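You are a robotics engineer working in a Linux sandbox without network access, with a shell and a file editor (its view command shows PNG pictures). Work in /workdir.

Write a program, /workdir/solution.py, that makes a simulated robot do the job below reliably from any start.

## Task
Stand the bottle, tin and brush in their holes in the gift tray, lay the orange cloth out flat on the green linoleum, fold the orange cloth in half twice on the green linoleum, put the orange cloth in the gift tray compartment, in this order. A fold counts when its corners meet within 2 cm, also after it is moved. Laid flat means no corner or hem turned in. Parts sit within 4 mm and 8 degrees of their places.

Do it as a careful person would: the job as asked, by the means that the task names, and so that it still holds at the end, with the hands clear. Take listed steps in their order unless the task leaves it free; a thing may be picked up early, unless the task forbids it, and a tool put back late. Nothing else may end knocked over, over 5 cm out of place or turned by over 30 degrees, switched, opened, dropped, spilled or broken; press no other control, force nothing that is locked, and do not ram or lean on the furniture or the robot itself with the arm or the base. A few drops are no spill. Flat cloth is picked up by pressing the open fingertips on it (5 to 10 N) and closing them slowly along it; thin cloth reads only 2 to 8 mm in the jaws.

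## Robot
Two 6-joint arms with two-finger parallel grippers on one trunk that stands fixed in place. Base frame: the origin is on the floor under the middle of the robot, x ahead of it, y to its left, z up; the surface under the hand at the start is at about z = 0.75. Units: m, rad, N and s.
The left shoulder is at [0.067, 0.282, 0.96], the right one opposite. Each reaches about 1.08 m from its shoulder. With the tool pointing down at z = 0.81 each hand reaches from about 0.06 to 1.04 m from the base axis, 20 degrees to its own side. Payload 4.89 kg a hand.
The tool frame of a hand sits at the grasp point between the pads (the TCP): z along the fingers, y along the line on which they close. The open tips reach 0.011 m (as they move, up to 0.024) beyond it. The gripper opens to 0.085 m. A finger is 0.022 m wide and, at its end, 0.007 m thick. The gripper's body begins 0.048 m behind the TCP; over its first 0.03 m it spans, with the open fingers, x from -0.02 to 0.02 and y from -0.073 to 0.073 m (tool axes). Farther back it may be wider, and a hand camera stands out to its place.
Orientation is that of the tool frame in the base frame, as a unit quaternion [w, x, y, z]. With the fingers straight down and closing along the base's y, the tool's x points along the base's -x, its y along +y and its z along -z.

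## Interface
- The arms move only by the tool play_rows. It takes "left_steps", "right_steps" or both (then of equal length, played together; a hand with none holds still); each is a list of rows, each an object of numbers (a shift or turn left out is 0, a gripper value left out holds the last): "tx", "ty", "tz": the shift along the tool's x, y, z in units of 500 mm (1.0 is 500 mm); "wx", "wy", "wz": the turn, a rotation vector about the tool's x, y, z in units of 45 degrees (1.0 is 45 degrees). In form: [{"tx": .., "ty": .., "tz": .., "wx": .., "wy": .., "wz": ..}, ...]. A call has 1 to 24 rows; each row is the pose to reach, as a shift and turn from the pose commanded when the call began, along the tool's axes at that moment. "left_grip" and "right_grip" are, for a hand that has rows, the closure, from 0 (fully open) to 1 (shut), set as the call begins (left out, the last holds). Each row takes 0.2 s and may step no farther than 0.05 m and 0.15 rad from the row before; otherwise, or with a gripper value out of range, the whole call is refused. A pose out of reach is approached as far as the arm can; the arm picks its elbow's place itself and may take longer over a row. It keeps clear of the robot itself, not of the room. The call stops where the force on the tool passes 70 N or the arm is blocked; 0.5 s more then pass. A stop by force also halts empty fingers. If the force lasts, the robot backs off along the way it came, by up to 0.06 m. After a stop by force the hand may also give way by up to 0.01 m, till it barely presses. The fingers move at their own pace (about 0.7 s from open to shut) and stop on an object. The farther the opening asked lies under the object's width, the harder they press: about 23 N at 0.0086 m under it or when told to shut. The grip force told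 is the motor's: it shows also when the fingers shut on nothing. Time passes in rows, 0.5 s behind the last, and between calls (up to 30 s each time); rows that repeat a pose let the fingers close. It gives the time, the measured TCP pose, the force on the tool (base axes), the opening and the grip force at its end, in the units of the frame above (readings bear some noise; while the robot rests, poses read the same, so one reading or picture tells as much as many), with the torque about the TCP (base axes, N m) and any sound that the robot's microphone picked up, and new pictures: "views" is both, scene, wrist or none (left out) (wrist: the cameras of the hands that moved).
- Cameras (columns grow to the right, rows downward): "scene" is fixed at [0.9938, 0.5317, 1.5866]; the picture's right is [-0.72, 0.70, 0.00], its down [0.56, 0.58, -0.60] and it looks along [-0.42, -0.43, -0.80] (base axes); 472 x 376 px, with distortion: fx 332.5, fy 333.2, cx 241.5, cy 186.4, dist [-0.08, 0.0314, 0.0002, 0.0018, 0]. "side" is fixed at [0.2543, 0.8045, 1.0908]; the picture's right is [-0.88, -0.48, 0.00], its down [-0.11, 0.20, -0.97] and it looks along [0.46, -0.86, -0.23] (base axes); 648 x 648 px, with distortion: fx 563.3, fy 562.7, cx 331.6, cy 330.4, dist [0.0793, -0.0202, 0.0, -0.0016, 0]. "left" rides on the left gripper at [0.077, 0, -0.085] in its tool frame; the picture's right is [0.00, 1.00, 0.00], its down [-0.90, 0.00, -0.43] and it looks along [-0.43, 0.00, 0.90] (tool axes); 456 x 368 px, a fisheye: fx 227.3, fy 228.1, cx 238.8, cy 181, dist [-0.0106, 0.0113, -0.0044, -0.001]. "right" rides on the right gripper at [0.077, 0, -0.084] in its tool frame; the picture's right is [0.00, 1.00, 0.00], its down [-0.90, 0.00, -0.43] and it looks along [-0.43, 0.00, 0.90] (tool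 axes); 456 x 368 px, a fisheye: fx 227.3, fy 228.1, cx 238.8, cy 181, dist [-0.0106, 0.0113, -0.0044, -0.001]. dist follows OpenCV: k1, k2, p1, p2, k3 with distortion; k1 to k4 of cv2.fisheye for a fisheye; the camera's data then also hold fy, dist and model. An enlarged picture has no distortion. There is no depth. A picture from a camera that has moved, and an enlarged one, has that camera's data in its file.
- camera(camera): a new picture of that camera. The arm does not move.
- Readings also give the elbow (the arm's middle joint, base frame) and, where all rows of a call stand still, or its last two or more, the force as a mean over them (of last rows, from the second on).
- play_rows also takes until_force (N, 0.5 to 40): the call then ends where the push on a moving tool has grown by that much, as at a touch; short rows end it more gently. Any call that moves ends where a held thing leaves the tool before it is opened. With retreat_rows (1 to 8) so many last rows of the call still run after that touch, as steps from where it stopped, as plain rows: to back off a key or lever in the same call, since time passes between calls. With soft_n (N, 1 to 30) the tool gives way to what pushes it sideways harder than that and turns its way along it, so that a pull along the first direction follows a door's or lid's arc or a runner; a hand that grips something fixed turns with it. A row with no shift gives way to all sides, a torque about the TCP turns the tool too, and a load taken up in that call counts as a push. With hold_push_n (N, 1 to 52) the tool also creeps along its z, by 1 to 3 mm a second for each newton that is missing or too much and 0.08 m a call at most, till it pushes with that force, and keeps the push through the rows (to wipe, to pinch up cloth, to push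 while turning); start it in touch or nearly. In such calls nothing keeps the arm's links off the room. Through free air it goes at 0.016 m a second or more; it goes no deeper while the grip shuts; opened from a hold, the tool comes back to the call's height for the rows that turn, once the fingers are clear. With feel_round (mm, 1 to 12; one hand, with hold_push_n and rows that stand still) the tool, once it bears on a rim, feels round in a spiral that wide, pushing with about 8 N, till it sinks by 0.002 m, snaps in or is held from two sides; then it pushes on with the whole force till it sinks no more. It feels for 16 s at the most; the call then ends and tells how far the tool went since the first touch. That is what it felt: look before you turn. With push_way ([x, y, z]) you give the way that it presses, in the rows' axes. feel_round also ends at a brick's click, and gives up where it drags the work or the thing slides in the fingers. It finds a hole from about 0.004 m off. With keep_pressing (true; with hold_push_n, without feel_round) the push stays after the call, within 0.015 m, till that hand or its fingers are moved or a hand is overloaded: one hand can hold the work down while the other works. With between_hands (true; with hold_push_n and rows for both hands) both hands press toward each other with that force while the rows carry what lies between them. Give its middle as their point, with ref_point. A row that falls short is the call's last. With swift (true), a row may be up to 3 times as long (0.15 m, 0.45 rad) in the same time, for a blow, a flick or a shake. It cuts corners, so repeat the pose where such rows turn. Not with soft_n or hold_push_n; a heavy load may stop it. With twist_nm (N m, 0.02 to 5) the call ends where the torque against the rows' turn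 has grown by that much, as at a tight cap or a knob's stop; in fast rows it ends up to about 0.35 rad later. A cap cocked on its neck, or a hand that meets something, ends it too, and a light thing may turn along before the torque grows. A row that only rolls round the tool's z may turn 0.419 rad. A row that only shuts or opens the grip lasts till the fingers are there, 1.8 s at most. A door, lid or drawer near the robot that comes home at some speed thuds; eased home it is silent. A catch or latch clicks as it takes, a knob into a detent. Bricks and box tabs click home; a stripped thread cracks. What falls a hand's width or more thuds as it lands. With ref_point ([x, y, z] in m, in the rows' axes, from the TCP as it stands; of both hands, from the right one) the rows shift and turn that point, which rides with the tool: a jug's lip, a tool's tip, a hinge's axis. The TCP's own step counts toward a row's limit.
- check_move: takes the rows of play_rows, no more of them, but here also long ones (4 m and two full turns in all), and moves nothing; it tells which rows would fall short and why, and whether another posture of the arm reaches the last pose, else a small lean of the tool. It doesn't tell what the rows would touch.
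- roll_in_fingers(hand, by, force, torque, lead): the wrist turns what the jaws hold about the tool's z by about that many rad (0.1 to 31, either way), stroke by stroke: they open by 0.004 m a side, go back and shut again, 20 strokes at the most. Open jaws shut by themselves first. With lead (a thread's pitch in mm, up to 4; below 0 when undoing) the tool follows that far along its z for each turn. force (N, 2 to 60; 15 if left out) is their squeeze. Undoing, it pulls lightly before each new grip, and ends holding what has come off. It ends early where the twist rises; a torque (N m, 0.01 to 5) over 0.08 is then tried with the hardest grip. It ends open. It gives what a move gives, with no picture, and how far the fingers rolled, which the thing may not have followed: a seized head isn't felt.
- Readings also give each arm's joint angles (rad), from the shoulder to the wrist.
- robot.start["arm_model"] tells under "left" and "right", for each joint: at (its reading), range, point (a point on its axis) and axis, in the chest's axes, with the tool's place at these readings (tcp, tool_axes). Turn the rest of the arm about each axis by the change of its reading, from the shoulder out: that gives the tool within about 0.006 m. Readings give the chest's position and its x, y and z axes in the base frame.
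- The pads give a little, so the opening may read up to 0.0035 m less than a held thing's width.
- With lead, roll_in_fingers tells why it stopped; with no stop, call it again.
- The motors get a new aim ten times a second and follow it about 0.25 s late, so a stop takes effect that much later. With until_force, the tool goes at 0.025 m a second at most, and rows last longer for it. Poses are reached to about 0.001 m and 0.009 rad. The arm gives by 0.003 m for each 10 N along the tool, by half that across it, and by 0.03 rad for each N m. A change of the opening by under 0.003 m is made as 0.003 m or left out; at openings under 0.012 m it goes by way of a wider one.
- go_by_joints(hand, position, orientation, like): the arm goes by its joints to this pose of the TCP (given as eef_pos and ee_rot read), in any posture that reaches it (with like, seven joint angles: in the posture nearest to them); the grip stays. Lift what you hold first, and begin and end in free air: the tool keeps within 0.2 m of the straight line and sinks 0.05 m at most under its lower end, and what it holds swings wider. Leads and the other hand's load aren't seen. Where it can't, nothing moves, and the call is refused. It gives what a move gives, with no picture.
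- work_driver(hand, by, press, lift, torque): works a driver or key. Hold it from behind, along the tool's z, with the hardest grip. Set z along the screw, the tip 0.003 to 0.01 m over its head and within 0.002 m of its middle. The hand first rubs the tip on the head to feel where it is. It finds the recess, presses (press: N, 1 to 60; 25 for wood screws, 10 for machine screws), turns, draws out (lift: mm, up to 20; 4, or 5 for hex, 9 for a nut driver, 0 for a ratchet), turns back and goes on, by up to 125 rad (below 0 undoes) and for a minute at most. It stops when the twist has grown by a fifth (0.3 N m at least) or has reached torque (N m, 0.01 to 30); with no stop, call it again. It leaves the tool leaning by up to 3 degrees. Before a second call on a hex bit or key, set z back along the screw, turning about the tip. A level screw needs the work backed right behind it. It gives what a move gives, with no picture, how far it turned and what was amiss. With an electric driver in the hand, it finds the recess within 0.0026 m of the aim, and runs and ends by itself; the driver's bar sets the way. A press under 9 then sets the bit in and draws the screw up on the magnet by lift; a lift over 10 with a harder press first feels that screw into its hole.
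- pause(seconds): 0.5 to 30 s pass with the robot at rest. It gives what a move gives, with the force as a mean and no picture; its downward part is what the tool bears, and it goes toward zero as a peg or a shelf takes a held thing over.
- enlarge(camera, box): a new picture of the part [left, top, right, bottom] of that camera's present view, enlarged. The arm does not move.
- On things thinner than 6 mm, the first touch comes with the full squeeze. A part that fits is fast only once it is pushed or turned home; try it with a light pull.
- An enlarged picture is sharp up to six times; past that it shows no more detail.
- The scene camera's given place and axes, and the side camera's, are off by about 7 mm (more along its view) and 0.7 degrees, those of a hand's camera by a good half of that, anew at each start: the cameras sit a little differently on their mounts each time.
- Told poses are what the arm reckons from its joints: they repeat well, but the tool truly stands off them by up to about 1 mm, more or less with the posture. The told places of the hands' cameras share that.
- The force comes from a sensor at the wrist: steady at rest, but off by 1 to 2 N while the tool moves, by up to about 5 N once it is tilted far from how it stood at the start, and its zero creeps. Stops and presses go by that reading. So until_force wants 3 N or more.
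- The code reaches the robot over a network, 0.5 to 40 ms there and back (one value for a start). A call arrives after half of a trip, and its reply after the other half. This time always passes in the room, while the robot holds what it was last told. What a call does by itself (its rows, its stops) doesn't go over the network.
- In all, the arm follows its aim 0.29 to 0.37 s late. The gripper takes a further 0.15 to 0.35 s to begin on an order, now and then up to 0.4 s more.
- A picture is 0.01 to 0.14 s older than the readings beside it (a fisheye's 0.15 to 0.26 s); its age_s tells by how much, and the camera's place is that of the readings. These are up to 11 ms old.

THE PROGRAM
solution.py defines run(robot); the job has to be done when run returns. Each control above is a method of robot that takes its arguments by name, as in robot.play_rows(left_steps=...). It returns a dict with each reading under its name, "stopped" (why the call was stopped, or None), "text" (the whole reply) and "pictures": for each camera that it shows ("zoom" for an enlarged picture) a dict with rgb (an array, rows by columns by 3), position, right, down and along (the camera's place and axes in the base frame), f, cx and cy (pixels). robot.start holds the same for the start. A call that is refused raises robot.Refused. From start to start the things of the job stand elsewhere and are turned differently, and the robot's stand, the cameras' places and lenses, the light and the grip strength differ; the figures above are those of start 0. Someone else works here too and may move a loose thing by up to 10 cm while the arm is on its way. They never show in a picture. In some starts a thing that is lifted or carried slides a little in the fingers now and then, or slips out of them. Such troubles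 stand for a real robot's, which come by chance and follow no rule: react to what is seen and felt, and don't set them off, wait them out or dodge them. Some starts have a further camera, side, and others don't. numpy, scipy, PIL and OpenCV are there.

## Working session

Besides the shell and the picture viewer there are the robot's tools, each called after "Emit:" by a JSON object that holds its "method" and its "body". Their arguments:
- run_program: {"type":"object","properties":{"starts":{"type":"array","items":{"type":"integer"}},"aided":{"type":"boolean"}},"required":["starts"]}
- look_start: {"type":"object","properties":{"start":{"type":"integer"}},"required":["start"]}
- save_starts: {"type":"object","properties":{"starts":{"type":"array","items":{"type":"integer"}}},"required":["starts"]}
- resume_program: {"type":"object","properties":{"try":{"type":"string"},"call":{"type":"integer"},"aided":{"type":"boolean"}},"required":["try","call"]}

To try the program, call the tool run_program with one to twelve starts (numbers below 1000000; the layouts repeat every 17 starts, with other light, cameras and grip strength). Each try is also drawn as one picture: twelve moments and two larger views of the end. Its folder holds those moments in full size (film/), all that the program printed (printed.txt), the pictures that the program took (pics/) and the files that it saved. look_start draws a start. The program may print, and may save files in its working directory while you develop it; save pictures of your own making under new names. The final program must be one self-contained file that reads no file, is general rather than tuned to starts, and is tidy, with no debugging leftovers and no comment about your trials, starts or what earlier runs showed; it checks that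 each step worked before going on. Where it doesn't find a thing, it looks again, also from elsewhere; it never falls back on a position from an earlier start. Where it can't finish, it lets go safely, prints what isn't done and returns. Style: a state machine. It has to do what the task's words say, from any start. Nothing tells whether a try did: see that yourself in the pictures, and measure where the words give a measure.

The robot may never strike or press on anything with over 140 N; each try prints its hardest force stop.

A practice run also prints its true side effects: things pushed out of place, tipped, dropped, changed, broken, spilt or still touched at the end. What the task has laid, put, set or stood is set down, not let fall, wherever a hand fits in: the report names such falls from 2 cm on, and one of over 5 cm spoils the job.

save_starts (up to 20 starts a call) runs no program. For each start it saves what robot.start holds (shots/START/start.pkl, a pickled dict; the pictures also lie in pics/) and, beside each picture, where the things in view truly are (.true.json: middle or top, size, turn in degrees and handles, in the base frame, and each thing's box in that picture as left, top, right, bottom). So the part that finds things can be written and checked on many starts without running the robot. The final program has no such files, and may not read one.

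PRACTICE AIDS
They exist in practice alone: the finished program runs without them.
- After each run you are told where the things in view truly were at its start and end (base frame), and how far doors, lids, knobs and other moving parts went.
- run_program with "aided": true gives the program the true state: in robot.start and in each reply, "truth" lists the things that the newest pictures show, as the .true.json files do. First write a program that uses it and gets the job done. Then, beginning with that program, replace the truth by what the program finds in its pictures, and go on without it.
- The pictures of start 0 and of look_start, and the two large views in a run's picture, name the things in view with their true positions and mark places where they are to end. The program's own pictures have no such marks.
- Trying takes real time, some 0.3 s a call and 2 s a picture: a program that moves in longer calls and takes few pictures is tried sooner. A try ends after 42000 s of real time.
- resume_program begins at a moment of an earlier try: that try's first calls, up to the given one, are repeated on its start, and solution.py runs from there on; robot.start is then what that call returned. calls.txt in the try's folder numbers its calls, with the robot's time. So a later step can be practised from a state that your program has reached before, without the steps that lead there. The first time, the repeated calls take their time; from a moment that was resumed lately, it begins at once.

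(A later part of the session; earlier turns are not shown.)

```bash
cd /workdir/dev; cat bench.py parts.py
```

```text
# ---------------------------------------------------------------- the work place

class Trouble(Exception):
    """A step did not work out."""


class NotSeen(Trouble):
    """A thing is not in the picture."""


class Bench:
    """What stands where, and how the hands get about without touching it."""

    def __init__(self, robot):
        self.arms = Arms(robot)
        self.eyes = Eyes(self.arms)
        self.lino = self.edge = None
        self.things = {}

    def on_lino(self, x, y):
        return self.lino + (x, y)

    def others(self, *names):
        return {name: pose for name, pose in self.things.items() if name not in names}

    def room(self, hand, pos, rot, opening, things):
        """How well a pose keeps clear of things and within reach, in metres up to 0.02."""
        spare = self.arms.spare_reach(hand, pos, rot)
        return min(0.02, 2 * spare, clearance(self.arms.body(hand, pos, rot, opening), things))

    def overhead(self, hand, xy, height, yaw=0.0, opening=FULL_OPENING):
        """A pose with the hand's camera at this height, as nearly over xy as reach and room allow."""
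        home = self.arms.homeward(hand, xy)
        options = [(0.1 * short + 0.1 * rise + 0.003 * abs(turn), short, rise, turn) for short in np.arange(0, 0.5, 0.02)
                   for rise in (0, 0.06, 0.15) for turn in (0, 0.5, -0.5, 1, -1) if abs(yaw + turn) < 2]
        for _, short, rise, turn in sorted(options):
            rot = tool(yaw + turn)
            pos = at(xy + home * short, height + rise) - rot @ self.eyes.mount[hand]["position"]
            if self.arms.spare_reach(hand, pos, rot) > 0.01 and self.room(hand, pos, rot, opening, self.things) > 0.015:
                return pos, rot
        raise Trouble("there is no room to look from")

    def route(self, hand, pos, rot, opening=None, load=None, ignore=()):
        """Stops that take a hand to a pose as low as keeps clear of things; a load (balls in the tool's axes)
        goes round tall things rather than over them."""
        start, turned = self.arms.pos(hand), self.arms.rot(hand)
        things, opening = self.others(*ignore), max(self.arms.opening(hand), opening or 0)

        def gap(p, r):
            least = clearance(self.arms.body(hand, p, r, opening), things)
            return least if load is None else min(least, clearance(placed(load, p, r), things) + 0.008)

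        def spare(poses):
            return min(self.arms.spare_reach(hand, *pose) for pose in poses)

        low, high = sorted((start[2], pos[2]))
        levels = [low] * (load is None) + [high + rise for rise in (0, 0.015, 0.03, 0.05, 0.08, 0.12, 0.18, 0.26)]
        detours = [(0.5, 0, 0.5)]
        if load is not None:
            detours = [(share, side, part) for side in (0, 0.04, -0.04, 0.08, -0.08, 0.13, -0.13)
                       for share in (0.5, 0.15, 0.85) for part in (0.5, 0, 1)]
        aside, turn = at(across(unit((pos - start)[:2])), 0), turn_between(turned, rot)
        for level in levels:
            first, last = (at(start, max(start[2], level)), turned), (at(pos, max(pos[2], level)), rot)
            ends = [(p, max(gap(p, r), 0.002) - 0.002) for p, r in (first, last)]
            for share, side, part in detours:
                via = (first[0] + (last[0] - first[0]) * share + aside * side, turned @ spin(turn * part))
                for _ in range(8):
                    poses = between(first, via) + between(via, last)
                    if spare(poses) > min(0.006, spare([first, last]) - 0.002):
                        break
                    via = (via[0] + at(self.arms.homeward(hand, via[0]), 0) * 0.02, via[1])
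                if all(gap(p, r) >= min(0.018, *(least + 0.2 * norm(p - end) for end, least in ends)) for p, r in poses):
                    return [{hand: leg} for leg in (first, via, last, (pos, rot))]
        raise Trouble(f"there is no free way for the {hand} hand")

    def travel(self, opening=None, **goals):
        """Takes empty hands to their poses, at the same time."""
        if not goals:
            return
        routes = [self.route(hand, *goal, opening) for hand, goal in goals.items()]
        stops = [{h: leg for stop in legs for h, leg in stop.items()} for legs in zip(*routes)]
        self.move(*stops, step=0.08, opening=opening, swift=True)

    def move(self, *stops, **options):
        """A move that nothing is meant to stop."""
        reply = self.arms.go(*stops, **options)
        if reply.get("stopped"):
            raise Trouble("a move was stopped: " + str(reply["stopped"]))
        for hand in set(HANDS) & set(stops[-1]):
            if norm(self.arms.pos(hand) - stops[-1][hand][0]) > 0.012:
                raise Trouble(f"the {hand} hand fell short of its place")

    def lift_off(self, hands, height):
        """Raises hands that may still brush against something."""
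        goals = {h: (self.arms.pos(h) + UP * height, None) for h in hands}
        for _ in range(3):
            if not self.arms.go(goals).get("stopped"):
                break

    def parked(self, hand):
        return at(self.on_lino(-0.2, 0.42 if hand == "left" else -0.3), 1.05), tool()

    def find_lino(self):
        pics = []
        for camera in ("scene", *HANDS):
            pic = self.eyes.wide(camera)
            pic["lino"] = self.eyes.tint[camera] = lino_tint(pic, (0.75, 0.0), (0.25, 0.45))
            pics += [pic] * bool(pic["lino"][0] < -0.08)
        pose, score = locate("lino", pics, (0.75, 0.0), (0.25, 0.4), cell=0.005) if pics else (None, 0)
        if score < 0.2:
            raise Trouble("the linoleum is not to be seen")
        self.lino = pose.xy

    def survey(self):
        """Looks the table over at three turns of the hands, puts their cameras right and notes what stands where."""
        centres = dict(left=self.on_lino(-0.02, 0.24), right=self.on_lino(-0.04, -0.34))
        wide, close = {h: [] for h in HANDS}, {h: [] for h in HANDS}
        self.eyes.fix = {h: np.zeros(6) for h in HANDS}
        first = -1 if yaw_of(self.arms.rot("right")) < 0 else 1
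        for yaw, aside, z in ((1.3 * first, 0.06, 1.09), (0, -0.08, 1.14), (-1.3 * first, 0.0, 1.07)):
            self.travel(FULL_OPENING, left=(at(centres["left"] + (0, aside / 2), z - 0.07), tool(yaw)),
                        right=(at(centres["right"] + (0, aside), z), tool(yaw)))
            for hand in HANDS:
                wide[hand].append(self.eyes.wide(hand))
                close[hand].append(self.eyes.close(hand, centres[hand], 0.18))
        for hand in HANDS:
            self.eyes.fix[hand], marks = mount_error(close[hand], centres[hand], 0.2)
            if marks < 25:
                raise Trouble(f"the {hand} camera shows too few marks on the table")
            self.eyes.tint[hand] = np.median([lino_tint(pic, self.lino, 0.17) for pic in wide[hand]], 0)
            wide[hand] = [dict(remounted(pic, self.eyes.fix[hand]), lino=self.eyes.tint[hand]) for pic in wide[hand]]
        self.lino = np.median([fit_edges("lino", pic, Pose(self.lino), (0.04, 0.015, 0.004))[0].xy for pic in wide["left"]], 0)
        for name, pics in (("chair", wide["right"]), ("scrap", wide["right"])):
            pose, score = locate(name, pics, self.on_lino(0.05, -0.55), (0.3, 0.3), cell=0.005)
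            if score > 0.3:
                self.things[name] = pose
        for name in ("tray", *HOLES):
            self.spot(name, wide["right"], self.on_lino(0.05, -0.3), (0.27, 0.4))

    def spot(self, name, pics, centre, half, base=TABLE, least=0.4):
        """Notes a thing's pose, standing or fallen, if the pictures show it."""
        if name == "tray":
            pose, _ = locate(name, pics, centre, half, cell=0.005)
            fits = [fit_edges(name, pic, guess, (0.015, 0.007, 0.003)) for pic in pics for guess in look_alikes(pose)]
            turned = lambda pose: name in self.things and abs(wrap(pose.yaw - self.things[name].yaw)) > np.pi / 4
            pose, score = max(((pose, score - 0.2 * turned(pose)) for pose, score in fits), key=lambda fit: fit[1])
        else:
            off_table = max(0, self.lino[0] - LINO - 0.02 - centre[0] + np.ravel(half)[0]) * AHEAD / 2
            field = (centre + off_table, np.maximum(half - off_table, 0.01), base, 0.001 if np.max(half) < 0.05 else 0.002)
            pose, score = locate(name, pics, *field)
            for fall in FALLS[name] * (score < 0.7):
                fallen, fit = locate(fall, pics, *field)
                if fit > max(score + 0.05, 0.5):
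                    pose, score = Pose(fallen.xy, fallen.yaw, base, fall), fit - 0.05
        if score > least:
            self.things[name] = pose
        return score > least

    def seek(self, name, views=1):
        """Looks for a thing from one place after another, beginning where it was last seen; from so many at least."""
        places = [self.on_lino(x, y) for x, y in ((-0.08, -0.3), (0.1, -0.2), (-0.08, -0.1), (0.08, -0.45), (-0.1, -0.5), (0, 0.1))]
        if name in self.things:
            places.insert(0, self.things[name].xy - (0.04, 0))
        pics = []
        for xy in places:
            self.travel(FULL_OPENING, right=self.overhead("right", xy, 1.14), left=self.parked("left"))
            pics.append(self.eyes.wide("right"))
            if len(pics) >= views and self.spot(name, pics[-views:], np.mean(places[len(pics) - views:len(pics)], 0), 0.25):
                return
        raise Trouble(f"the {name} is not to be seen")

    def find_edge(self):
        """Measures where the table ends in front of the linoleum."""
        centre, half = self.on_lino(-LINO - 0.04, 0.04), (0.06, 0.12)
        self.travel(FULL_OPENING, left=self.overhead("left", centre + (0.04, 0), 1.05), right=self.parked("right"))
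        pic = self.eyes.close("left", centre, half)
        plan = Plan(pic, centre, half, TABLE, 0.0005)
        image = plan.redraw(tints(pic["rgb"], 0.7)) @ np.array([2, 2, 1], np.float32)
        rise, x = np.abs(np.median(image[6:] - image[:-6], 1)), plan.xy[3:-3, 0, 0]
        rise[x > self.lino[0] - LINO - 0.007] = 0
        if rise.max() < 0.08:
            raise Trouble("the table's edge is not to be seen")
        self.edge = float(x[(rise > 0.6 * rise.max()) & (rise == ndimage.maximum_filter1d(rise, 13))].max())


# ---------------------------------------------------------------- the tray and its parts

# Height, depth of the hole, height of the finger tips in the grasp, and the grasps: (turn against the thing, width).
PARTS = {
    "bottle": dict(height=0.089, depth=0.022, tips=0.030, grasps=[(0, 0.035)]),
    "tin": dict(height=0.03, depth=0.012, tips=0.016, grasps=[(0, 0.05)]),
    "brush": dict(height=0.04, depth=0.018, tips=0.024, grasps=[(0, 0.028), (np.pi / 2, 0.06)]),
}
# Of a fallen part: its width, the height at which the pads take it, and the turns after which it lies the same.
FALLEN = {
    "lying bottle": (0.035, 0.0175, [0]), "lying tin": (0.05, 0.025, [0]), "lying brush": (0.06, 0.017, [0]),
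    "upturned tin": (0.05, 0.016, range(0, 360, 30)), "upturned brush": (0.06, 0.016, [0, 180]),
}
TRAY_FLOOR = TABLE + 0.005
HOVER = 0.014

Grasp = namedtuple("Grasp", "name turn width pitch")


class Tray:
    """Stands the parts in the gift tray and slides it about, all with the right hand."""

    def __init__(self, bench):
        self.bench, self.arms, self.eyes, self.things = bench, bench.arms, bench.eyes, bench.things
        self.filled, self.bottomed = [], {}
        self.grasp = self.load = None
        self.shifted = np.zeros(2)

    def seat(self, name, tray=None):
        tray = tray or self.things["tray"]
        return Pose(tray.world(HOLES[name][0]), tray.yaw, TRAY_TOP - PARTS[name]["depth"])

    def next_part(self):
        return next((name for name in PARTS if name not in self.filled), None)

    def _note(self, tray):
        self.things.update({name: self.seat(name, tray) for name in self.filled}, tray=tray)

    def _sight(self):
        """The tray's pose near the known one, as the right hand's camera shows it now, and how well that fits."""
        held = self.grasp and self.grasp.name
        skins = [skin(name, self.things[name]) for name in PARTS if name in self.things and name != held]
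        if held:
            skins.append(placed(self.load, self.arms.pos("right"), self.arms.rot("right")))
        return fit_edges("tray", hidden(self.eyes.wide("right"), skins), self.things["tray"], (0.008, 0.004, 0.002))

    def _confirm(self):
        pose, score = self._sight()
        if score < 0.36 or norm(pose.xy - self.things["tray"].xy) > 0.008:
            raise Trouble("the tray is no longer where it was")

    def _look_down(self, xy, z, yaw=None):
        yaw = np.clip(yaw_of(self.arms.rot("right")) if yaw is None else yaw, -1.5, 1.5)
        self.bench.travel(FULL_OPENING, right=self.bench.overhead("right", xy, z + 0.18, yaw), left=self.bench.parked("left"))

    def find(self, name=None):
        """Measures the tray's pose from above; from over a part's hole, with the hand turned as for setting it in."""
        for lost in [False] * ("tray" in self.things) + [True]:
            if lost:
                self.bench.seek("tray")
                self._note(self.things["tray"])
            if name:
                seat, grasp = self.seat(name), Grasp(name, *PARTS[name]["grasps"][0], 0)
                self._look_down(seat.xy, seat.base + PARTS[name]["height"], self._setting_yaw(grasp)[1])
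            else:
                self._look_down(self.things["tray"].xy, TRAY_TOP + 0.09)
            pose, score = self._sight()
            if score > 0.5:
                return self._note(pose)

    # ---- parts

    def _level(self, name, xy):
        """The level on which a part at this place stands."""
        local = self.things["tray"].local(xy)
        if norm(local - HOLES[name][0]) < 0.005:
            return self.seat(name).base
        if outside(local, COMPARTMENT[1], COMPARTMENT[0]) < 0:
            return TRAY_FLOOR
        return TRAY_TOP if outside(local, TRAY_HALF) < 0 else TABLE

    def measure(self, name):
        """Looks straight down on a part for its exact pose."""
        bench = self.bench
        if name not in self.things:
            bench.seek(name)
        for misses in range(5):
            guess, top = self.things[name], PARTS[name]["height"]
            guess.base = self._level(name, guess.xy)
            self._look_down(guess.xy, guess.base + top, None if guess.fall or guess.base != TABLE else self._plan(name)[1])
            pic = self.eyes.close("right", guess.xy, 0.075 if guess.fall else 0.055, guess.base + top)
            if bench.spot(name, [pic], guess.xy, 0.025, guess.base, 0.3):
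                pose, score = self.things[name], 1
                if not pose.fall:
                    pose, score = fit_edges(name, pic, pose, (0.003, 0.0015))
                self.things[name], pose.fit = pose, score
                settled = self._level(name, pose.xy) == guess.base or misses > 0 and guess.base > TRAY_FLOOR
                if score > 0.42 and settled and norm(pose.xy - guess.xy) < 0.022:
                    return pose
                if misses < 2:
                    continue
            if misses > 1 or not bench.spot(name, [self.eyes.wide("right")], guess.xy, 0.15):
                bench.seek(name, 3 if misses > 1 else 1)
        raise Trouble(f"the {name} does not show clearly")

    @staticmethod
    def _hold(grasp, pose, yaw):
        """The tool's pose in a grasp of the part."""
        rot = tool(yaw, grasp.pitch)
        pad = at(pose.xy, pose.base + PARTS[grasp.name]["tips"] + 0.007 + 0.009 * abs(grasp.pitch))
        return pad - rot[:, 2] * (tip_reach(grasp.width) - 0.007), rot

    def _best_yaw(self, grasp, pose, spare, things):
        yaws = np.arange(-1.8, 1.81, 0.3)
        if grasp.name == "brush":
            yaws = [y for y in wrap(pose.yaw + grasp.turn + np.array([0, np.pi])) if abs(y) < 2.2]

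        def worth(yaw):
            pos, rot = self._hold(grasp, pose, yaw)
            reach = self.arms.spare_reach("right", pos + UP * 0.05, rot)
            return min(self.bench.room("right", pos, rot, grasp.width + spare, things), 2 * reach) - 0.001 * abs(yaw)

        return max((worth(yaw), yaw) for yaw in yaws)

    def _setting_yaw(self, grasp):
        return self._best_yaw(grasp, self.seat(grasp.name), 0.012, self.bench.others(grasp.name, "tray"))

    def _around(self, name):
        """The things that may be in the way of taking a part."""
        return self.bench.others(name, *["tray"] * (self.things[name].base != TABLE))

    def _plan(self, name):
        """The roomiest grasp for taking a part and setting it in, and the tool's yaw at the part."""
        pose, around, plans = self.things[name], self._around(name), []
        for pitch in (0, 0.15, -0.15, 0.3, 0.45):
            for rank, (turn, width) in enumerate(PARTS[name]["grasps"]):
                grasp = Grasp(name, turn, width, pitch)
                take = self._best_yaw(grasp, pose, 0.024, around)
                give = self._setting_yaw(grasp)
                plans.append((min(take[0], give[0]) - 0.02 * abs(pitch) - 0.004 * rank, grasp, take[1]))
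            if max(plans)[0] > 0.011:
                break
        return max(plans)[1:]

    def take(self, name):
        grasp, yaw = self._plan(name)
        self._seize(grasp, *self._hold(grasp, self.things[name], yaw))

    def _seize(self, grasp, pos, rot):
        """Comes down on a part, if it is still there, and closes the fingers on it."""
        arms, name, pose = self.arms, grasp.name, self.things[grasp.name]
        balls = skin(name, pose)
        above = at(pos, balls[:, 2].max() + 0.015 + tip_reach(grasp.width))
        self.bench.travel(min(grasp.width + 0.024, FULL_OPENING), right=(above, rot))
        still, score = locate(pose.fall or name, [self.eyes.wide("right")], pose.xy, 0.025, pose.base, 0.001)
        if score < 0.26 or norm(still.xy - pose.xy) > (0.022 if name == "brush" or pose.fall else 0.007):
            raise Trouble(f"the {name} has been moved")
        self.bench.move(dict(right=(pos, rot)), step=0.02, until_force=6)
        arms.grip(["right"], grasp.width - 0.012)
        if abs(arms.opening("right") - grasp.width) > 0.005:
            raise Trouble(f"the {name} is not in the fingers")
        self.grasp, self.load = grasp, np.c_[(balls[:, :3] - arms.pos("right")) @ arms.rot("right"), balls[:, 3]]

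    def turn_over(self, name):
        """Takes a fallen part with a leaning hand, turns it a quarter turn toward standing and sets it down."""
        pose, options = self.things[name], []
        width, pad, turns = FALLEN[pose.fall]
        for turn in np.radians(turns):
            for pitch in (-0.8, -0.95, -1.1, 0.75, 0.6, 0.45):
                yaw = wrap(pose.yaw + turn + np.pi * (pitch > 0))
                rot = tool(yaw, pitch)
                pos = at(pose.xy, pose.base + pad) - rot[:, 2] * (tip_reach(width) - 0.007)
                room = min(self.bench.room("right", pos, rot, width + 0.024, self._around(name)),
                           2 * self.arms.spare_reach("right", pos + UP * 0.05, rot), 0.01)
                options.append((room - 0.01 * abs(abs(pitch) - 0.8) - 0.001 * abs(yaw) - (abs(yaw) > 2.3), pitch, yaw, pos))
        _, pitch, yaw, pos = max(options, key=lambda option: option[0])
        self._seize(Grasp(name, 0, width, pitch), pos, tool(yaw, pitch))
        self.bench.move(dict(right=(pos + UP * 0.05, None)), step=0.025)
        self._put_down([tool(yaw, pitch - np.sign(pitch) * np.pi / 2) for yaw in (-1.5, -1, -0.5, 0, 0.5, 1, 1.5)])

    def _carry(self, pos, rot):
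        self.bench.move(*self.bench.route("right", pos, rot, load=self.load, ignore=[self.grasp.name]), step=0.025)

    def set_in(self):
        """Carries the part in the fingers to its hole and lowers it in, feeling for the hole if it meets the rim."""
        arms, grasp, name = self.arms, self.grasp, self.grasp.name
        depth = PARTS[name]["depth"]
        pos, rot = self._hold(grasp, self.seat(name), self._setting_yaw(grasp)[1])
        self._carry(pos + UP * (depth + HOVER), rot)
        self._confirm()
        arms.go(dict(right=(pos - UP * 0.01, rot)), step=0.004, until_force=4)
        touch = arms.pos("right")[2]
        if touch > pos[2] + 0.7 * depth:
            arms.grip(["right"], None, 3, hold_push_n=9, feel_round=5, push_way=[float(v) for v in rot.T @ -UP])
            if arms.pos("right")[2] > max(pos[2] + 0.7 * depth, touch - 0.005):
                raise Trouble(f"the {name} does not go into its hole")
        self.bottomed[name] = abs(arms.pos("right")[2] - pos[2]) < 0.004
        self._leave(self.seat(name))

    def _leave(self, pose):
        """Opens the fingers on the part, which now has this pose, and lifts them clear of it."""
        arms, name, width, self.grasp = self.arms, self.grasp.name, self.grasp.width, None
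        arms.grip(["right"], width + 0.012)
        self.things[name] = pose
        self.bench.lift_off(["right"], pose.base + PARTS[name]["height"] + 0.02 - arms.tips("right")[2])

    def _put_down(self, rots):
        """Sets the part in the fingers down in the nearest free place on the table, at one of these orientations."""
        arms, grasp, things = self.arms, self.grasp, self.bench.others(self.grasp.name)
        here, options = placed(self.load, arms.pos("right"), arms.rot("right"))[:, :2].mean(0), []
        for rot in rots:
            balls = placed(self.load, 0, rot)
            for shift in lattice([(-0.16, 0.16)] * 2, 0.033):
                pos = at(here + shift - balls[:, :2].mean(0), TABLE - balls[:, 2].min())
                room = min(self.bench.room("right", pos, rot, grasp.width + 0.024, things),
                           clearance(balls + (*pos, 0), things) - 0.015, here[0] + shift[0] - self.bench.edge - 0.05,
                           2 * arms.spare_reach("right", pos + UP * 0.06, rot))
                worth = room - 0.02 * norm(shift) - 0.001 * norm(turn_between(arms.rot("right"), rot))
                options.append((worth, here + shift, pos, rot))
        _, xy, pos, rot = max(options, key=lambda option: option[0])
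        self._carry(pos + UP * 0.025, rot)
        arms.go(dict(right=(pos - UP * 0.02, rot)), step=0.005, until_force=4)
        self._leave(Pose(xy))

    def take_out(self, name):
        """Puts a part that sits badly on the tray back on the table, where it can be taken squarely."""
        self.take(name)
        self.bench.lift_off(["right"], 0.036)
        self._put_down([self.arms.rot("right")])

    def let_go(self):
        """Puts down a part that is still in the fingers."""
        arms, grasp = self.arms, self.grasp
        if not grasp:
            return
        balls = placed(self.load, arms.pos("right"), arms.rot("right"))
        if arms.opening("right") < grasp.width - 0.006:
            self.things[grasp.name], self.grasp = Pose(balls[:, :2].mean(0)), None
            return
        self.bench.lift_off(["right"], max(0, TRAY_TOP + HOVER - balls[:, 2].min()))
        if self.bench.spot("tray", [self.eyes.wide("right")], self.things["tray"].xy, 0.14):
            self._note(self.things["tray"])
        self._put_down([arms.rot("right")])

    def stands(self, name):
        """Looks whether the part stands in its hole; one that is tilted in it shows a top of the wrong shape."""
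        self.find(name)
        self.filled = [other for other in self.filled if other != name]
        self.things[name] = seat = self.seat(name)
        pose = self.measure(name)
        square = name != "brush" or abs(wrap(pose.yaw - seat.yaw, np.pi)) < 0.12
        if not pose.fall and square and norm(pose.xy - seat.xy) < 0.004 and (pose.fit > 0.85 or self.bottomed[name]):
            self.filled.append(name)
            self.things[name] = self.seat(name)
        return name in self.filled

    # ---- sliding the tray

    def solids(self, tray):
        """The tray at a pose, and the parts that stand in it."""
        return dict({name: self.seat(name, tray) for name in self.filled}, tray=tray)

    def lack_of_reach(self, tray, middles):
        return max(0, 0.012 - min(self.arms.spare_reach("right", at(tray.world(m), 0.85), tool()) for m in middles))

    def free_shift(self, fault):
        """The shortest free slide after which the tray's pose has no fault; failing that, the one with the least."""
        tray, things = self.things["tray"], self.bench.others("tray", *self.filled)
        rim_balls = skin("tray", tray)[::2]
        need = min(0.015, clearance(rim_balls, things) - 0.002)
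        best = (fault(tray), np.zeros(2))
        for angle in np.radians(range(0, 360, 10)):
            for length in np.arange(0.01, 0.26, 0.01):
                shift = way(angle) * length
                balls = rim_balls + (*shift, 0, 0)
                if 0.05 * length > best[0] or clearance(balls, things) < need or balls[:, 0].min() < self.bench.lino[0] - LINO:
                    break
                best = min(best, (fault(Pose(tray.xy + shift, tray.yaw)) + 0.05 * length, shift), key=lambda option: option[0])
        return best[1]

    def slide(self, shift):
        """Takes the tray by a wall of its compartment and slides it over the table."""
        arms, tray, opening = self.arms, self.things["tray"], 0.034
        points, normals = rim(np.add(COMPARTMENT[1], 0.003), COMPARTMENT[0], 0.02)
        options = []
        for point, normal in zip(points, normals):
            if normal[1] >= 0 and abs(across(normal) @ (point - COMPARTMENT[0])) < 0.07:
                for pitch in (0, 0.25, -0.25):
                    rot, xy = tool(wrap(heading(normal @ tray.axes) - np.pi / 2, np.pi), pitch), tray.world(point)
                    pos = at(xy, TABLE + 0.016) - rot[:, 2] * tip_reach(0)
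                    room = min(self.bench.room("right", pos + UP * 0.04, rot, opening, {}),
                               self.bench.room("right", pos, rot, opening, self.bench.others("tray")),
                               self.bench.room("right", pos + at(shift, 0), rot, opening, self.bench.others("tray", *self.filled)))
                    lever = abs(across(unit(shift)) @ (xy - tray.xy))
                    options.append((room - 0.1 * lever - 0.01 * abs(pitch), len(options), point, rot))
        point, rot = max(options)[2:]
        wall = lambda z: (at(tray.world(point), z) - rot[:, 2] * tip_reach(0), rot)
        self.bench.travel(opening, right=wall(TRAY_TOP + 0.05), left=self.bench.parked("left"))
        self._confirm()
        self.bench.move(dict(right=wall(TRAY_TOP + 0.008)))
        self.bench.move(dict(right=wall(TABLE + 0.016)), step=0.01, until_force=8)
        arms.grip(["right"], 0)
        if not 0.002 < arms.opening("right") < 0.011:
            raise Trouble("the tray's wall is not in the fingers")
        start = arms.pos("right")
        arms.go(dict(right=(start + at(shift, 0), None)), step=0.014)
        went = (arms.pos("right") - start)[:2]
        self._note(Pose(tray.xy + went, tray.yaw))
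        self.shifted += went
        arms.grip(["right"], 0.026)
        self.bench.lift_off(["right"], 0.08)
        self.find()
        self.shifted += self.things["tray"].xy - tray.xy - went
```

```bash
cd /workdir/dev; cat cloth.py lay.py
```

```text
# ---------------------------------------------------------------- handling the cloth

CLOTH_PLACE = (-0.033, 0.038)
TIPS = tip_reach(0)


def by_tips(tips, rot):
    """The tool's pose with its shut finger tips at this point."""
    return tips - rot[:, 2] * TIPS, rot


class NoRoom(Trouble):
    def __init__(self, xy):
        super().__init__("there is no room to pinch the cloth")
        self.xy = xy


class Cloth:
    """Finds the cloth, slides it, takes hold of it and lets it go."""

    def __init__(self, bench):
        self.bench, self.arms, self.eyes = bench, bench.arms, bench.eyes
        self.seen_at = None
        self.holding = []

    @property
    def place(self):
        return self.bench.on_lino(*CLOTH_PLACE)

    def idle(self, *busy):
        return {h: self.bench.parked(h) for h in HANDS if h not in busy and h not in self.holding}

    def read(self, pic, xy, half, z=TABLE + 0.002):
        return Sheet(pic, xy, half, z, self.bench.lino, self.bench.things["tray"])

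    def view(self, hand, xy, half, z=TABLE + 0.002):
        """Looks down on a patch with one hand, with the other out of the way."""
        pos, home = at(xy, TABLE + 1.55 * half), self.arms.homeward(hand, xy)
        while self.arms.spare_reach(hand, pos, tool()) < 0.012:
            pos[:2] += 0.01 * home
        while self.bench.room(hand, pos, tool(), FULL_OPENING, self.bench.things) < 0.015 and pos[2] < 1.15:
            pos[2] += 0.02
        self.bench.travel(FULL_OPENING, **{hand: (pos, tool())}, **self.idle(hand))
        sheet = self.read(self.eyes.close(hand, xy, half, z), xy, half, z)
        self.seen_at = sheet.middle
        return sheet

    def look(self):
        """Finds the cloth, wherever it lies, and gives a view of the whole of it."""
        places = [self.bench.on_lino(x, y) for x, y in ((0, 0.28), (0, 0), (0.05, -0.25), (0.15, 0.2))]
        for xy in [self.seen_at] * (self.seen_at is not None) + places:
            for half in (0.19, 0.19, 0.24):
                try:
                    sheet = self.view("left" if xy[1] > self.bench.lino[1] - 0.12 else "right", xy, half)
                except NotSeen:
                    break
                if not sheet.hidden.any() or half > 0.2:
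                    return sheet
                xy = sheet.middle
        raise Trouble("the cloth is not to be seen")

    def press(self, hands, force):
        """Lets hands that hover just over the cloth sink until they bear on it."""
        free = {h: self.arms.force(h)[2] for h in hands}
        for _ in range(4):
            self.arms.grip(hands, None, 3, hold_push_n=force)
            if all(self.arms.force(h)[2] - free[h] > 0.55 * force for h in hands):
                break

    def glide(self, start, end, turn=0.0, opening=0.06, level=TABLE):
        """Presses on the cloth at start and slides it as a whole, turning it; a wide turn is made at the end."""
        arms, z = self.arms, level + tip_reach(opening)
        hand = max(HANDS, key=lambda h: min(arms.spare_reach(h, at(xy, z + 0.05), tool()) for xy in (start, end)))
        self.bench.travel(opening, **{hand: (at(start, z + 0.075), tool(-turn / 2))}, **self.idle(hand))
        self.bench.move({hand: (at(start, z + 0.025), None)}, {hand: (at(start, z + 0.007), None), "step": 0.009})
        self.press([hand], 6)
        turns = [-turn / 2] * bool(abs(turn) > 2) + [turn / 2]
        arms.go(*[{hand: (at(end, arms.pos(hand)[2]), tool(yaw))} for yaw in turns], step=0.014, rest=1, hold_push_n=6)
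        self.seen_at = self.seen_at + arms.pos(hand)[:2] - start
        self.bench.lift_off([hand], 0.07)

    def shove(self, sheet, shift):
        """Slides the cloth by this much, pressing as near to its middle as there is room; off the tray it is lifted."""
        depth = ndimage.distance_transform_edt(sheet.mask)[::10, ::10]

        def room(xy):
            balls = placed(gripper_balls(0.03), *by_tips(at(xy, TABLE), tool()))
            return min(clearance(balls, self.bench.things), xy[0] - self.bench.edge - 0.02, 0.01)

        start = max(sheet.plan.xy[::10, ::10][depth > min(15, 0.7 * depth.max())], key=lambda xy: room(xy) - 0.03 * norm(xy - sheet.middle))
        if room(start) < 0 and self.on_tray(sheet):
            return self._fetch(sheet.middle)
        self.glide(start, start + shift, opening=0.03)

    def on_tray(self, sheet):
        return outside(self.bench.things["tray"].local(sheet.middle), TRAY_HALF) < 0

    def _fetch(self, near):
        """Pinches the cloth up out of the compartment, well away from its walls, and lays it on the linoleum."""
        arms, tray = self.arms, self.bench.things["tray"]
        xy = tray.world(COMPARTMENT[0] + np.clip(tray.local(near) - COMPARTMENT[0], -0.04, 0.04))
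        self.bench.travel(0.07, right=(at(xy, TRAY_TOP + 0.07), tool()), **self.idle("right"))
        arms.go(dict(right=(at(xy, TRAY_FLOOR + 0.02), None)), step=0.01, until_force=6)
        for opening in (0.07, 0.05, 0.035, 0.02, 0):
            arms.grip(["right"], opening, 2, hold_push_n=7)
        self.holding = ["right"]
        self.bench.lift_off(["right"], 0.27)
        self.check_hold()
        self.let_go()

    def _stance(self, hand, xy, inward, opening, liked):
        """The pose with both finger tips on the table round xy, closing along inward."""
        options = []
        for yaw in wrap(heading(inward) + np.array([-0.5, 0.5]) * np.pi):
            for pitch in (0, 0.1, -0.1, 0.2, -0.2, 0.35, -0.35):
                rot = tool(yaw, pitch)
                pos = at(xy, TABLE + 0.001 + 0.011 * abs(pitch)) - rot[:, 2] * tip_reach(opening)
                room = min(self.bench.room(hand, pos, rot, opening, self.bench.things),
                           2 * self.arms.spare_reach(hand, pos + UP * 0.04, rot), 0.008)
                options.append((room - 0.01 * abs(pitch) - 0.0002 * abs(yaw - liked) - (abs(yaw) > 2.3), len(options), pos, rot))
        if max(options)[0] < -0.002:
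            raise NoRoom(xy)
        return max(options)[2:]

    def nip(self, holds, depth, margin, liked=0.0):
        """At each hand's hold one finger presses the cloth down at this depth, while the other, from a margin
        outside, sweeps the edge up against it."""
        arms, hands, opening = self.arms, list(holds), depth + margin
        poses = {h: self._stance(h, hold.xy + hold.inward * (depth - opening / 2), hold.inward, opening, liked)
                 for h, hold in holds.items()}
        raised = lambda by, **step: dict({h: (pos + UP * by, rot) for h, (pos, rot) in poses.items()}, **step)
        self.bench.travel(opening, **raised(0.07), **self.idle(*hands))
        self.bench.move(raised(0.02), raised(0.004, step=0.008))
        arms.grip(hands, None, 2, hold_push_n=7)
        for rest in np.linspace(opening, 0, int(opening / 0.02) + 2)[1:]:
            stop = {h: (arms.pos(h) + at(holds[h].inward, 0) * (opening - rest) / 2, None) for h in hands}
            arms.go(stop, rest=1, opening=rest, hold_push_n=7)
            opening = rest
        self.holding = self.holding + hands
        self.bench.lift_off(hands, 0.008)

    def empty_hands(self):
        return [h for h in self.holding if self.arms.opening(h) < 0.0006]

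    def check_hold(self):
        if self.empty_hands():
            raise Trouble("the cloth is not in the fingers")

    def carry(self, *stops, step=0.035, **options):
        """Takes the finger tips through the stops."""
        self.bench.move(*[{h: by_tips(*leg) for h, leg in stop.items()} for stop in stops], step=step, **options)
        self.check_hold()

    def release(self, ways_out, rise=0.004):
        """Opens the fingers a little and draws them out sideways, so that what they held falls that way."""
        hands = list(ways_out)
        self.arms.grip(hands, 0.015)
        self.holding = []
        self.arms.go({h: (self.arms.pos(h) + at(out, rise), None) for h, out in ways_out.items()}, step=0.013)
        self.bench.lift_off(hands, 0.08)

    def let_go(self):
        """Lays down on the linoleum whatever of the cloth a hand still holds."""
        arms, held = self.arms, [h for h in self.holding if h not in self.empty_hands()]
        for hand in self.empty_hands():
            arms.go({hand: (at(arms.pos(hand), max(arms.pos(hand)[2], TABLE + 0.14)), None)}, opening=0.03)
        self.holding = held
        if not held:
            return
        tips = np.mean([arms.tips(h) for h in held], 0)
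        if tips[2] > TABLE + 0.04 or tips[0] < self.bench.lino[0] - LINO:
            self.bench.travel(**self.idle())
            trail = -AHEAD if len(held) > 1 else unit((-0.3, SIDE[held[0]]))
            length = min(tips[2] - TABLE, 0.3)
            path = [at(self.place - trail * 0.2 * length, max(tips[2], TABLE + 0.07)), at(self.place + trail * 0.45 * length, TABLE + 0.025)]
            rots = {h: leaned(tool(np.clip(yaw_of(arms.rot(h)), -1.5, 1.5)), (0, -SIDE[h]), 0.4) for h in held}
            spots = {h: at(arms.tips(h) - tips, 0) for h in held}
            arms.go({h: (arms.pos(h) + UP * (path[0][2] - tips[2]), None) for h in held},
                    *[{h: by_tips(point + spots[h], rots[h]) for h in held} for point in path], step=0.035)
            self.seen_at = self.place
        self.holding = []
        arms.grip(held, 0.04)
        self.bench.lift_off(held, 0.1)


# ---------------------------------------------------------------- laying the cloth out

class Spreader:
    """Opens the cloth by hanging it from two places on its edge, and smooths it once it lies as a square."""

    def __init__(self, cloth):
        self.cloth, self.bench, self.arms = cloth, cloth.bench, cloth.arms
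        self.spent = []
        self.smoothed = self.creased_near = False
        self.relaid = 0
        self.areas = []
        self.cramped = None

    def _flat(self, sheet):
        return sheet.is_flat(0.005 * self.smoothed + 0.005 * (self.relaid > 2))

    def lies_flat(self, sheet):
        return self._flat(sheet) and self._on_lino(sheet)

    def _on_lino(self, sheet):
        return outside(sheet.quad, (LINO, LINO), self.bench.lino).max() < -0.002

    def improve(self, sheet):
        """Makes one move that brings the cloth nearer to lying flat on the linoleum."""
        cloth, off, cramped, self.cramped = self.cloth, self.cloth.place - sheet.middle, self.cramped, None
        if sheet.is_open():
            self.areas = []
        if self._flat(sheet) or sheet.is_open() and norm(off) > 0.05:
            cloth.glide(sheet.middle, cloth.place, wrap(-heading(sheet.quad[1] - sheet.quad[0]), np.pi / 2))
        elif norm(off - (0, 0.02)) > 0.09:
            cloth.shove(sheet, off - (0, 0.03))
            self.spent = []
        elif cramped is not None:
            cloth.shove(sheet, 0.045 * unit(cloth.place - cramped))
        elif not sheet.is_open():
            self._open(sheet)
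        elif not self.smoothed and sheet.area > 0.9 * CLOTH ** 2:
            self.smoothed = True
            self._smooth(sheet.quad)
        else:
            self.relaid += 1
            self._lay_by_hem(*[sheet.quad[k] + unit(sheet.quad[3 - k] - sheet.quad[k]) * 1.4 * max(0, sheet.cuts[k] - 0.008)
                               for k in (2, 1)])

    def _open(self, sheet):
        """Takes a crumpled cloth by the two likeliest ends of a hem."""
        self.areas.append(sheet.area)
        fresh = lambda hold: all(norm(hold.xy - xy) > 0.035 for xy in self.spent)
        hems = [hem for hem in sheet.hems() if any(map(fresh, hem))]
        pair = hems[0] if hems else self._rough_pair(sheet)
        stalled = len(self.areas) > 3 and max(self.areas[-3:]) < max(self.areas[:-3]) + 0.03 * CLOTH ** 2
        if stalled or not pair:
            self.areas = []
            return self._draw_out(min(sheet.holds(), key=lambda hold: hold.flaw + 3 * (not fresh(hold))))
        if hems:
            self._lay_by_hem(pair[0].xy, pair[1].xy, pair)
        else:
            self._lay_roughly(*pair)

    def _rough_pair(self, sheet):
        """Two holds across the far side of a heap, with room for both hands."""
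        holds, pairs = sheet.holds(), []
        doubt = lambda hold: 0.5 * hold.flaw - 20 * hold.xy[0] + 1.5 * sum(norm(hold.xy - xy) < 0.03 for xy in self.spent)
        for left in holds:
            for right in holds:
                span = left.xy - right.xy
                skew = abs(wrap(heading(span) - np.pi / 2))
                if 0.15 < norm(span) < CLOTH + 0.015 and skew < 0.9:
                    pairs.append((doubt(left) + doubt(right) + 3 * skew, len(pairs), left, right))
        return min(pairs)[2:] if pairs else None

    def _nip(self, holds, depth, margin, liked=0.0):
        """Nips the cloth, deeper where that came to nothing before."""
        misses = max(sum(norm(hold.xy - xy) < 0.03 for xy in self.spent) for hold in holds.values())
        try:
            self.cloth.nip(holds, depth + 0.006 * min(misses, 2), margin, liked)
        except NoRoom as trouble:
            self.cramped = trouble.xy
            raise
        self.spent += [holds[h].xy for h in self.cloth.empty_hands() if h in holds]
        self.cloth.check_hold()

    def _draw_out(self, hold):
        """Hangs the cloth from one place and lays it down at full length."""
        hand = max(HANDS, key=lambda h: self.arms.spare_reach(h, at(hold.xy, TABLE + 0.05), tool()) + 0.05 * SIDE[h])
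        self._nip({hand: hold}, 0.036, 0.014)
        tips, top = self.arms.tips(hand), at(self.cloth.place - (0.02, 0.05 * SIDE[hand]), TABLE + 0.38)
        self.cloth.carry({hand: (tips + (top - tips) * (0.2, 0.2, 0.5), self.arms.rot(hand))},
                         {hand: (top, leaned(tool(), (0.6, -SIDE[hand]), 0.6))}, step=0.045, rest=2)
        self.cloth.let_go()
        self.spent = [self.arms.tips(hand)[:2]]

    def _lay_roughly(self, left, right):
        """Takes two holds one after the other, the first hand leaning out of the second one's way."""
        self._nip(dict(left=left), 0.036, 0.014)
        self.cloth.carry(dict(left=(self.arms.tips("left") + UP * 0.006, leaned(self.arms.rot("left"), right.xy - left.xy, 0.7))))
        self._nip(dict(right=right), 0.036, 0.016)
        self._drape({h: leaned(tool(), (0, -SIDE[h]), 0.5) for h in HANDS}, 0.12, self.cloth.place[1] + 0.025)

    def _lay_by_hem(self, left, right, corners=None):
        """Takes the hem between two corners by its ends, square to it."""
        holds = {}
        for hand, xy, other, corner in zip(HANDS, (left, right), (right, left), corners or (None, None)):
            along = max(corner.hems, key=lambda u: u @ (other - xy)) if corner else unit(other - xy)
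            inward = across(along) * np.sign(across(along) @ (corner.inward if corner else self.cloth.seen_at - xy))
            holds[hand] = Hold(xy + along * 0.013, inward, 0)
        self._nip(holds, 0.03, 0.009, -np.pi / 2)
        turn = wrap(np.pi / 2 - heading(left - right))
        rots = {h: tool(np.pi / 2 * np.sign(yaw_of(self.arms.rot(h)) + turn)) for h in HANDS}
        self._drape(rots, 0.05, self.cloth.place[1])

    def _drape(self, rots, slack, y):
        """Hangs the cloth from both hands, draws its top taut and lays it down toward the robot."""
        arms, cloth, length = self.arms, self.cloth, CLOTH - 0.025
        rots = {h: leaned(rot, AHEAD, 0.75) for h, rot in rots.items()}
        abreast = lambda x, z, span: {h: (np.array([x, y + SIDE[h] * span / 2, z]), rots[h]) for h in HANDS}
        far, near, top = cloth.place[0] + CLOTH / 2 + 0.035, cloth.place[0] - CLOTH / 2 + 0.025, TABLE + length + 0.025
        span = norm((arms.tips("left") - arms.tips("right"))[:2]) - 0.01
        while min(arms.spare_reach(h, *by_tips(*leg)) for width in (span, CLOTH) for h, leg in abreast(far, top, width).items()) < 0.006:
            far -= 0.005
        hang = abreast(far, top, span)
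        cloth.carry({h: (arms.tips(h) + (hang[h][0] - arms.tips(h)) * (0.1, 0.1, 0.3), arms.rot(h)) for h in HANDS}, hang, rest=2)
        arms.go(dict(left=(arms.pos("left") + (0, slack, 0), None)), step=0.0035, until_force=3)
        cloth.check_hold()
        span, far = norm(arms.tips("left") - arms.tips("right")) - 0.005, far - 0.01
        cloth.carry(*[abreast(far + (near - far) * t - 0.025 * np.sin(np.pi * t), TABLE + length + (0.015 - length) * t, span)
                      for t in np.linspace(0, 1, 14)], step=0.045)
        self.spent = [arms.tips(h)[:2] + (-0.02, 0.015 * SIDE[h]) for h in HANDS]
        cloth.release(dict.fromkeys(HANDS, -0.037 * AHEAD))
        cloth.seen_at, self.smoothed, self.creased_near = cloth.place, False, True

    def turn_creases_away(self, sheet):
        """Turns the cloth half round, so that the corners which the fingers have bent up will point into the folds."""
        self.creased_near = False
        self.cloth.glide(sheet.middle, self.cloth.place + (0.03, 0.06), 3.14)

    def _smooth(self, quad):
        """Strokes the corners outward, two opposite ones at a time, and stretches the cloth between them."""
        for ends in ((3, 1), (2, 0)):
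            def tips(depth, z, **step):
                for hand, k in zip(HANDS, ends):
                    inward = unit(quad.mean(0) - quad[k])
                    step[hand] = (at(quad[k] + inward * depth, z + TIPS), tool(wrap(heading(inward) - np.pi / 2, np.pi)))
                return step

            self.bench.travel(0.008, **tips(0.059, TABLE + 0.06))
            self.bench.move(tips(0.059, TABLE + 0.02), tips(0.059, TABLE + 0.004, step=0.008), tips(0.018, TABLE + 0.004, step=0.011), rest=1)
            self.cloth.press(HANDS, 5)
            self.arms.go(tips(0.009, self.arms.tips("left")[2]), step=0.003, rest=1, hold_push_n=5)
            self.arms.go({h: (self.arms.pos(h) + UP * 0.012, None) for h in HANDS}, rest=2, opening=0.025)
            self.bench.lift_off(HANDS, 0.05)
```

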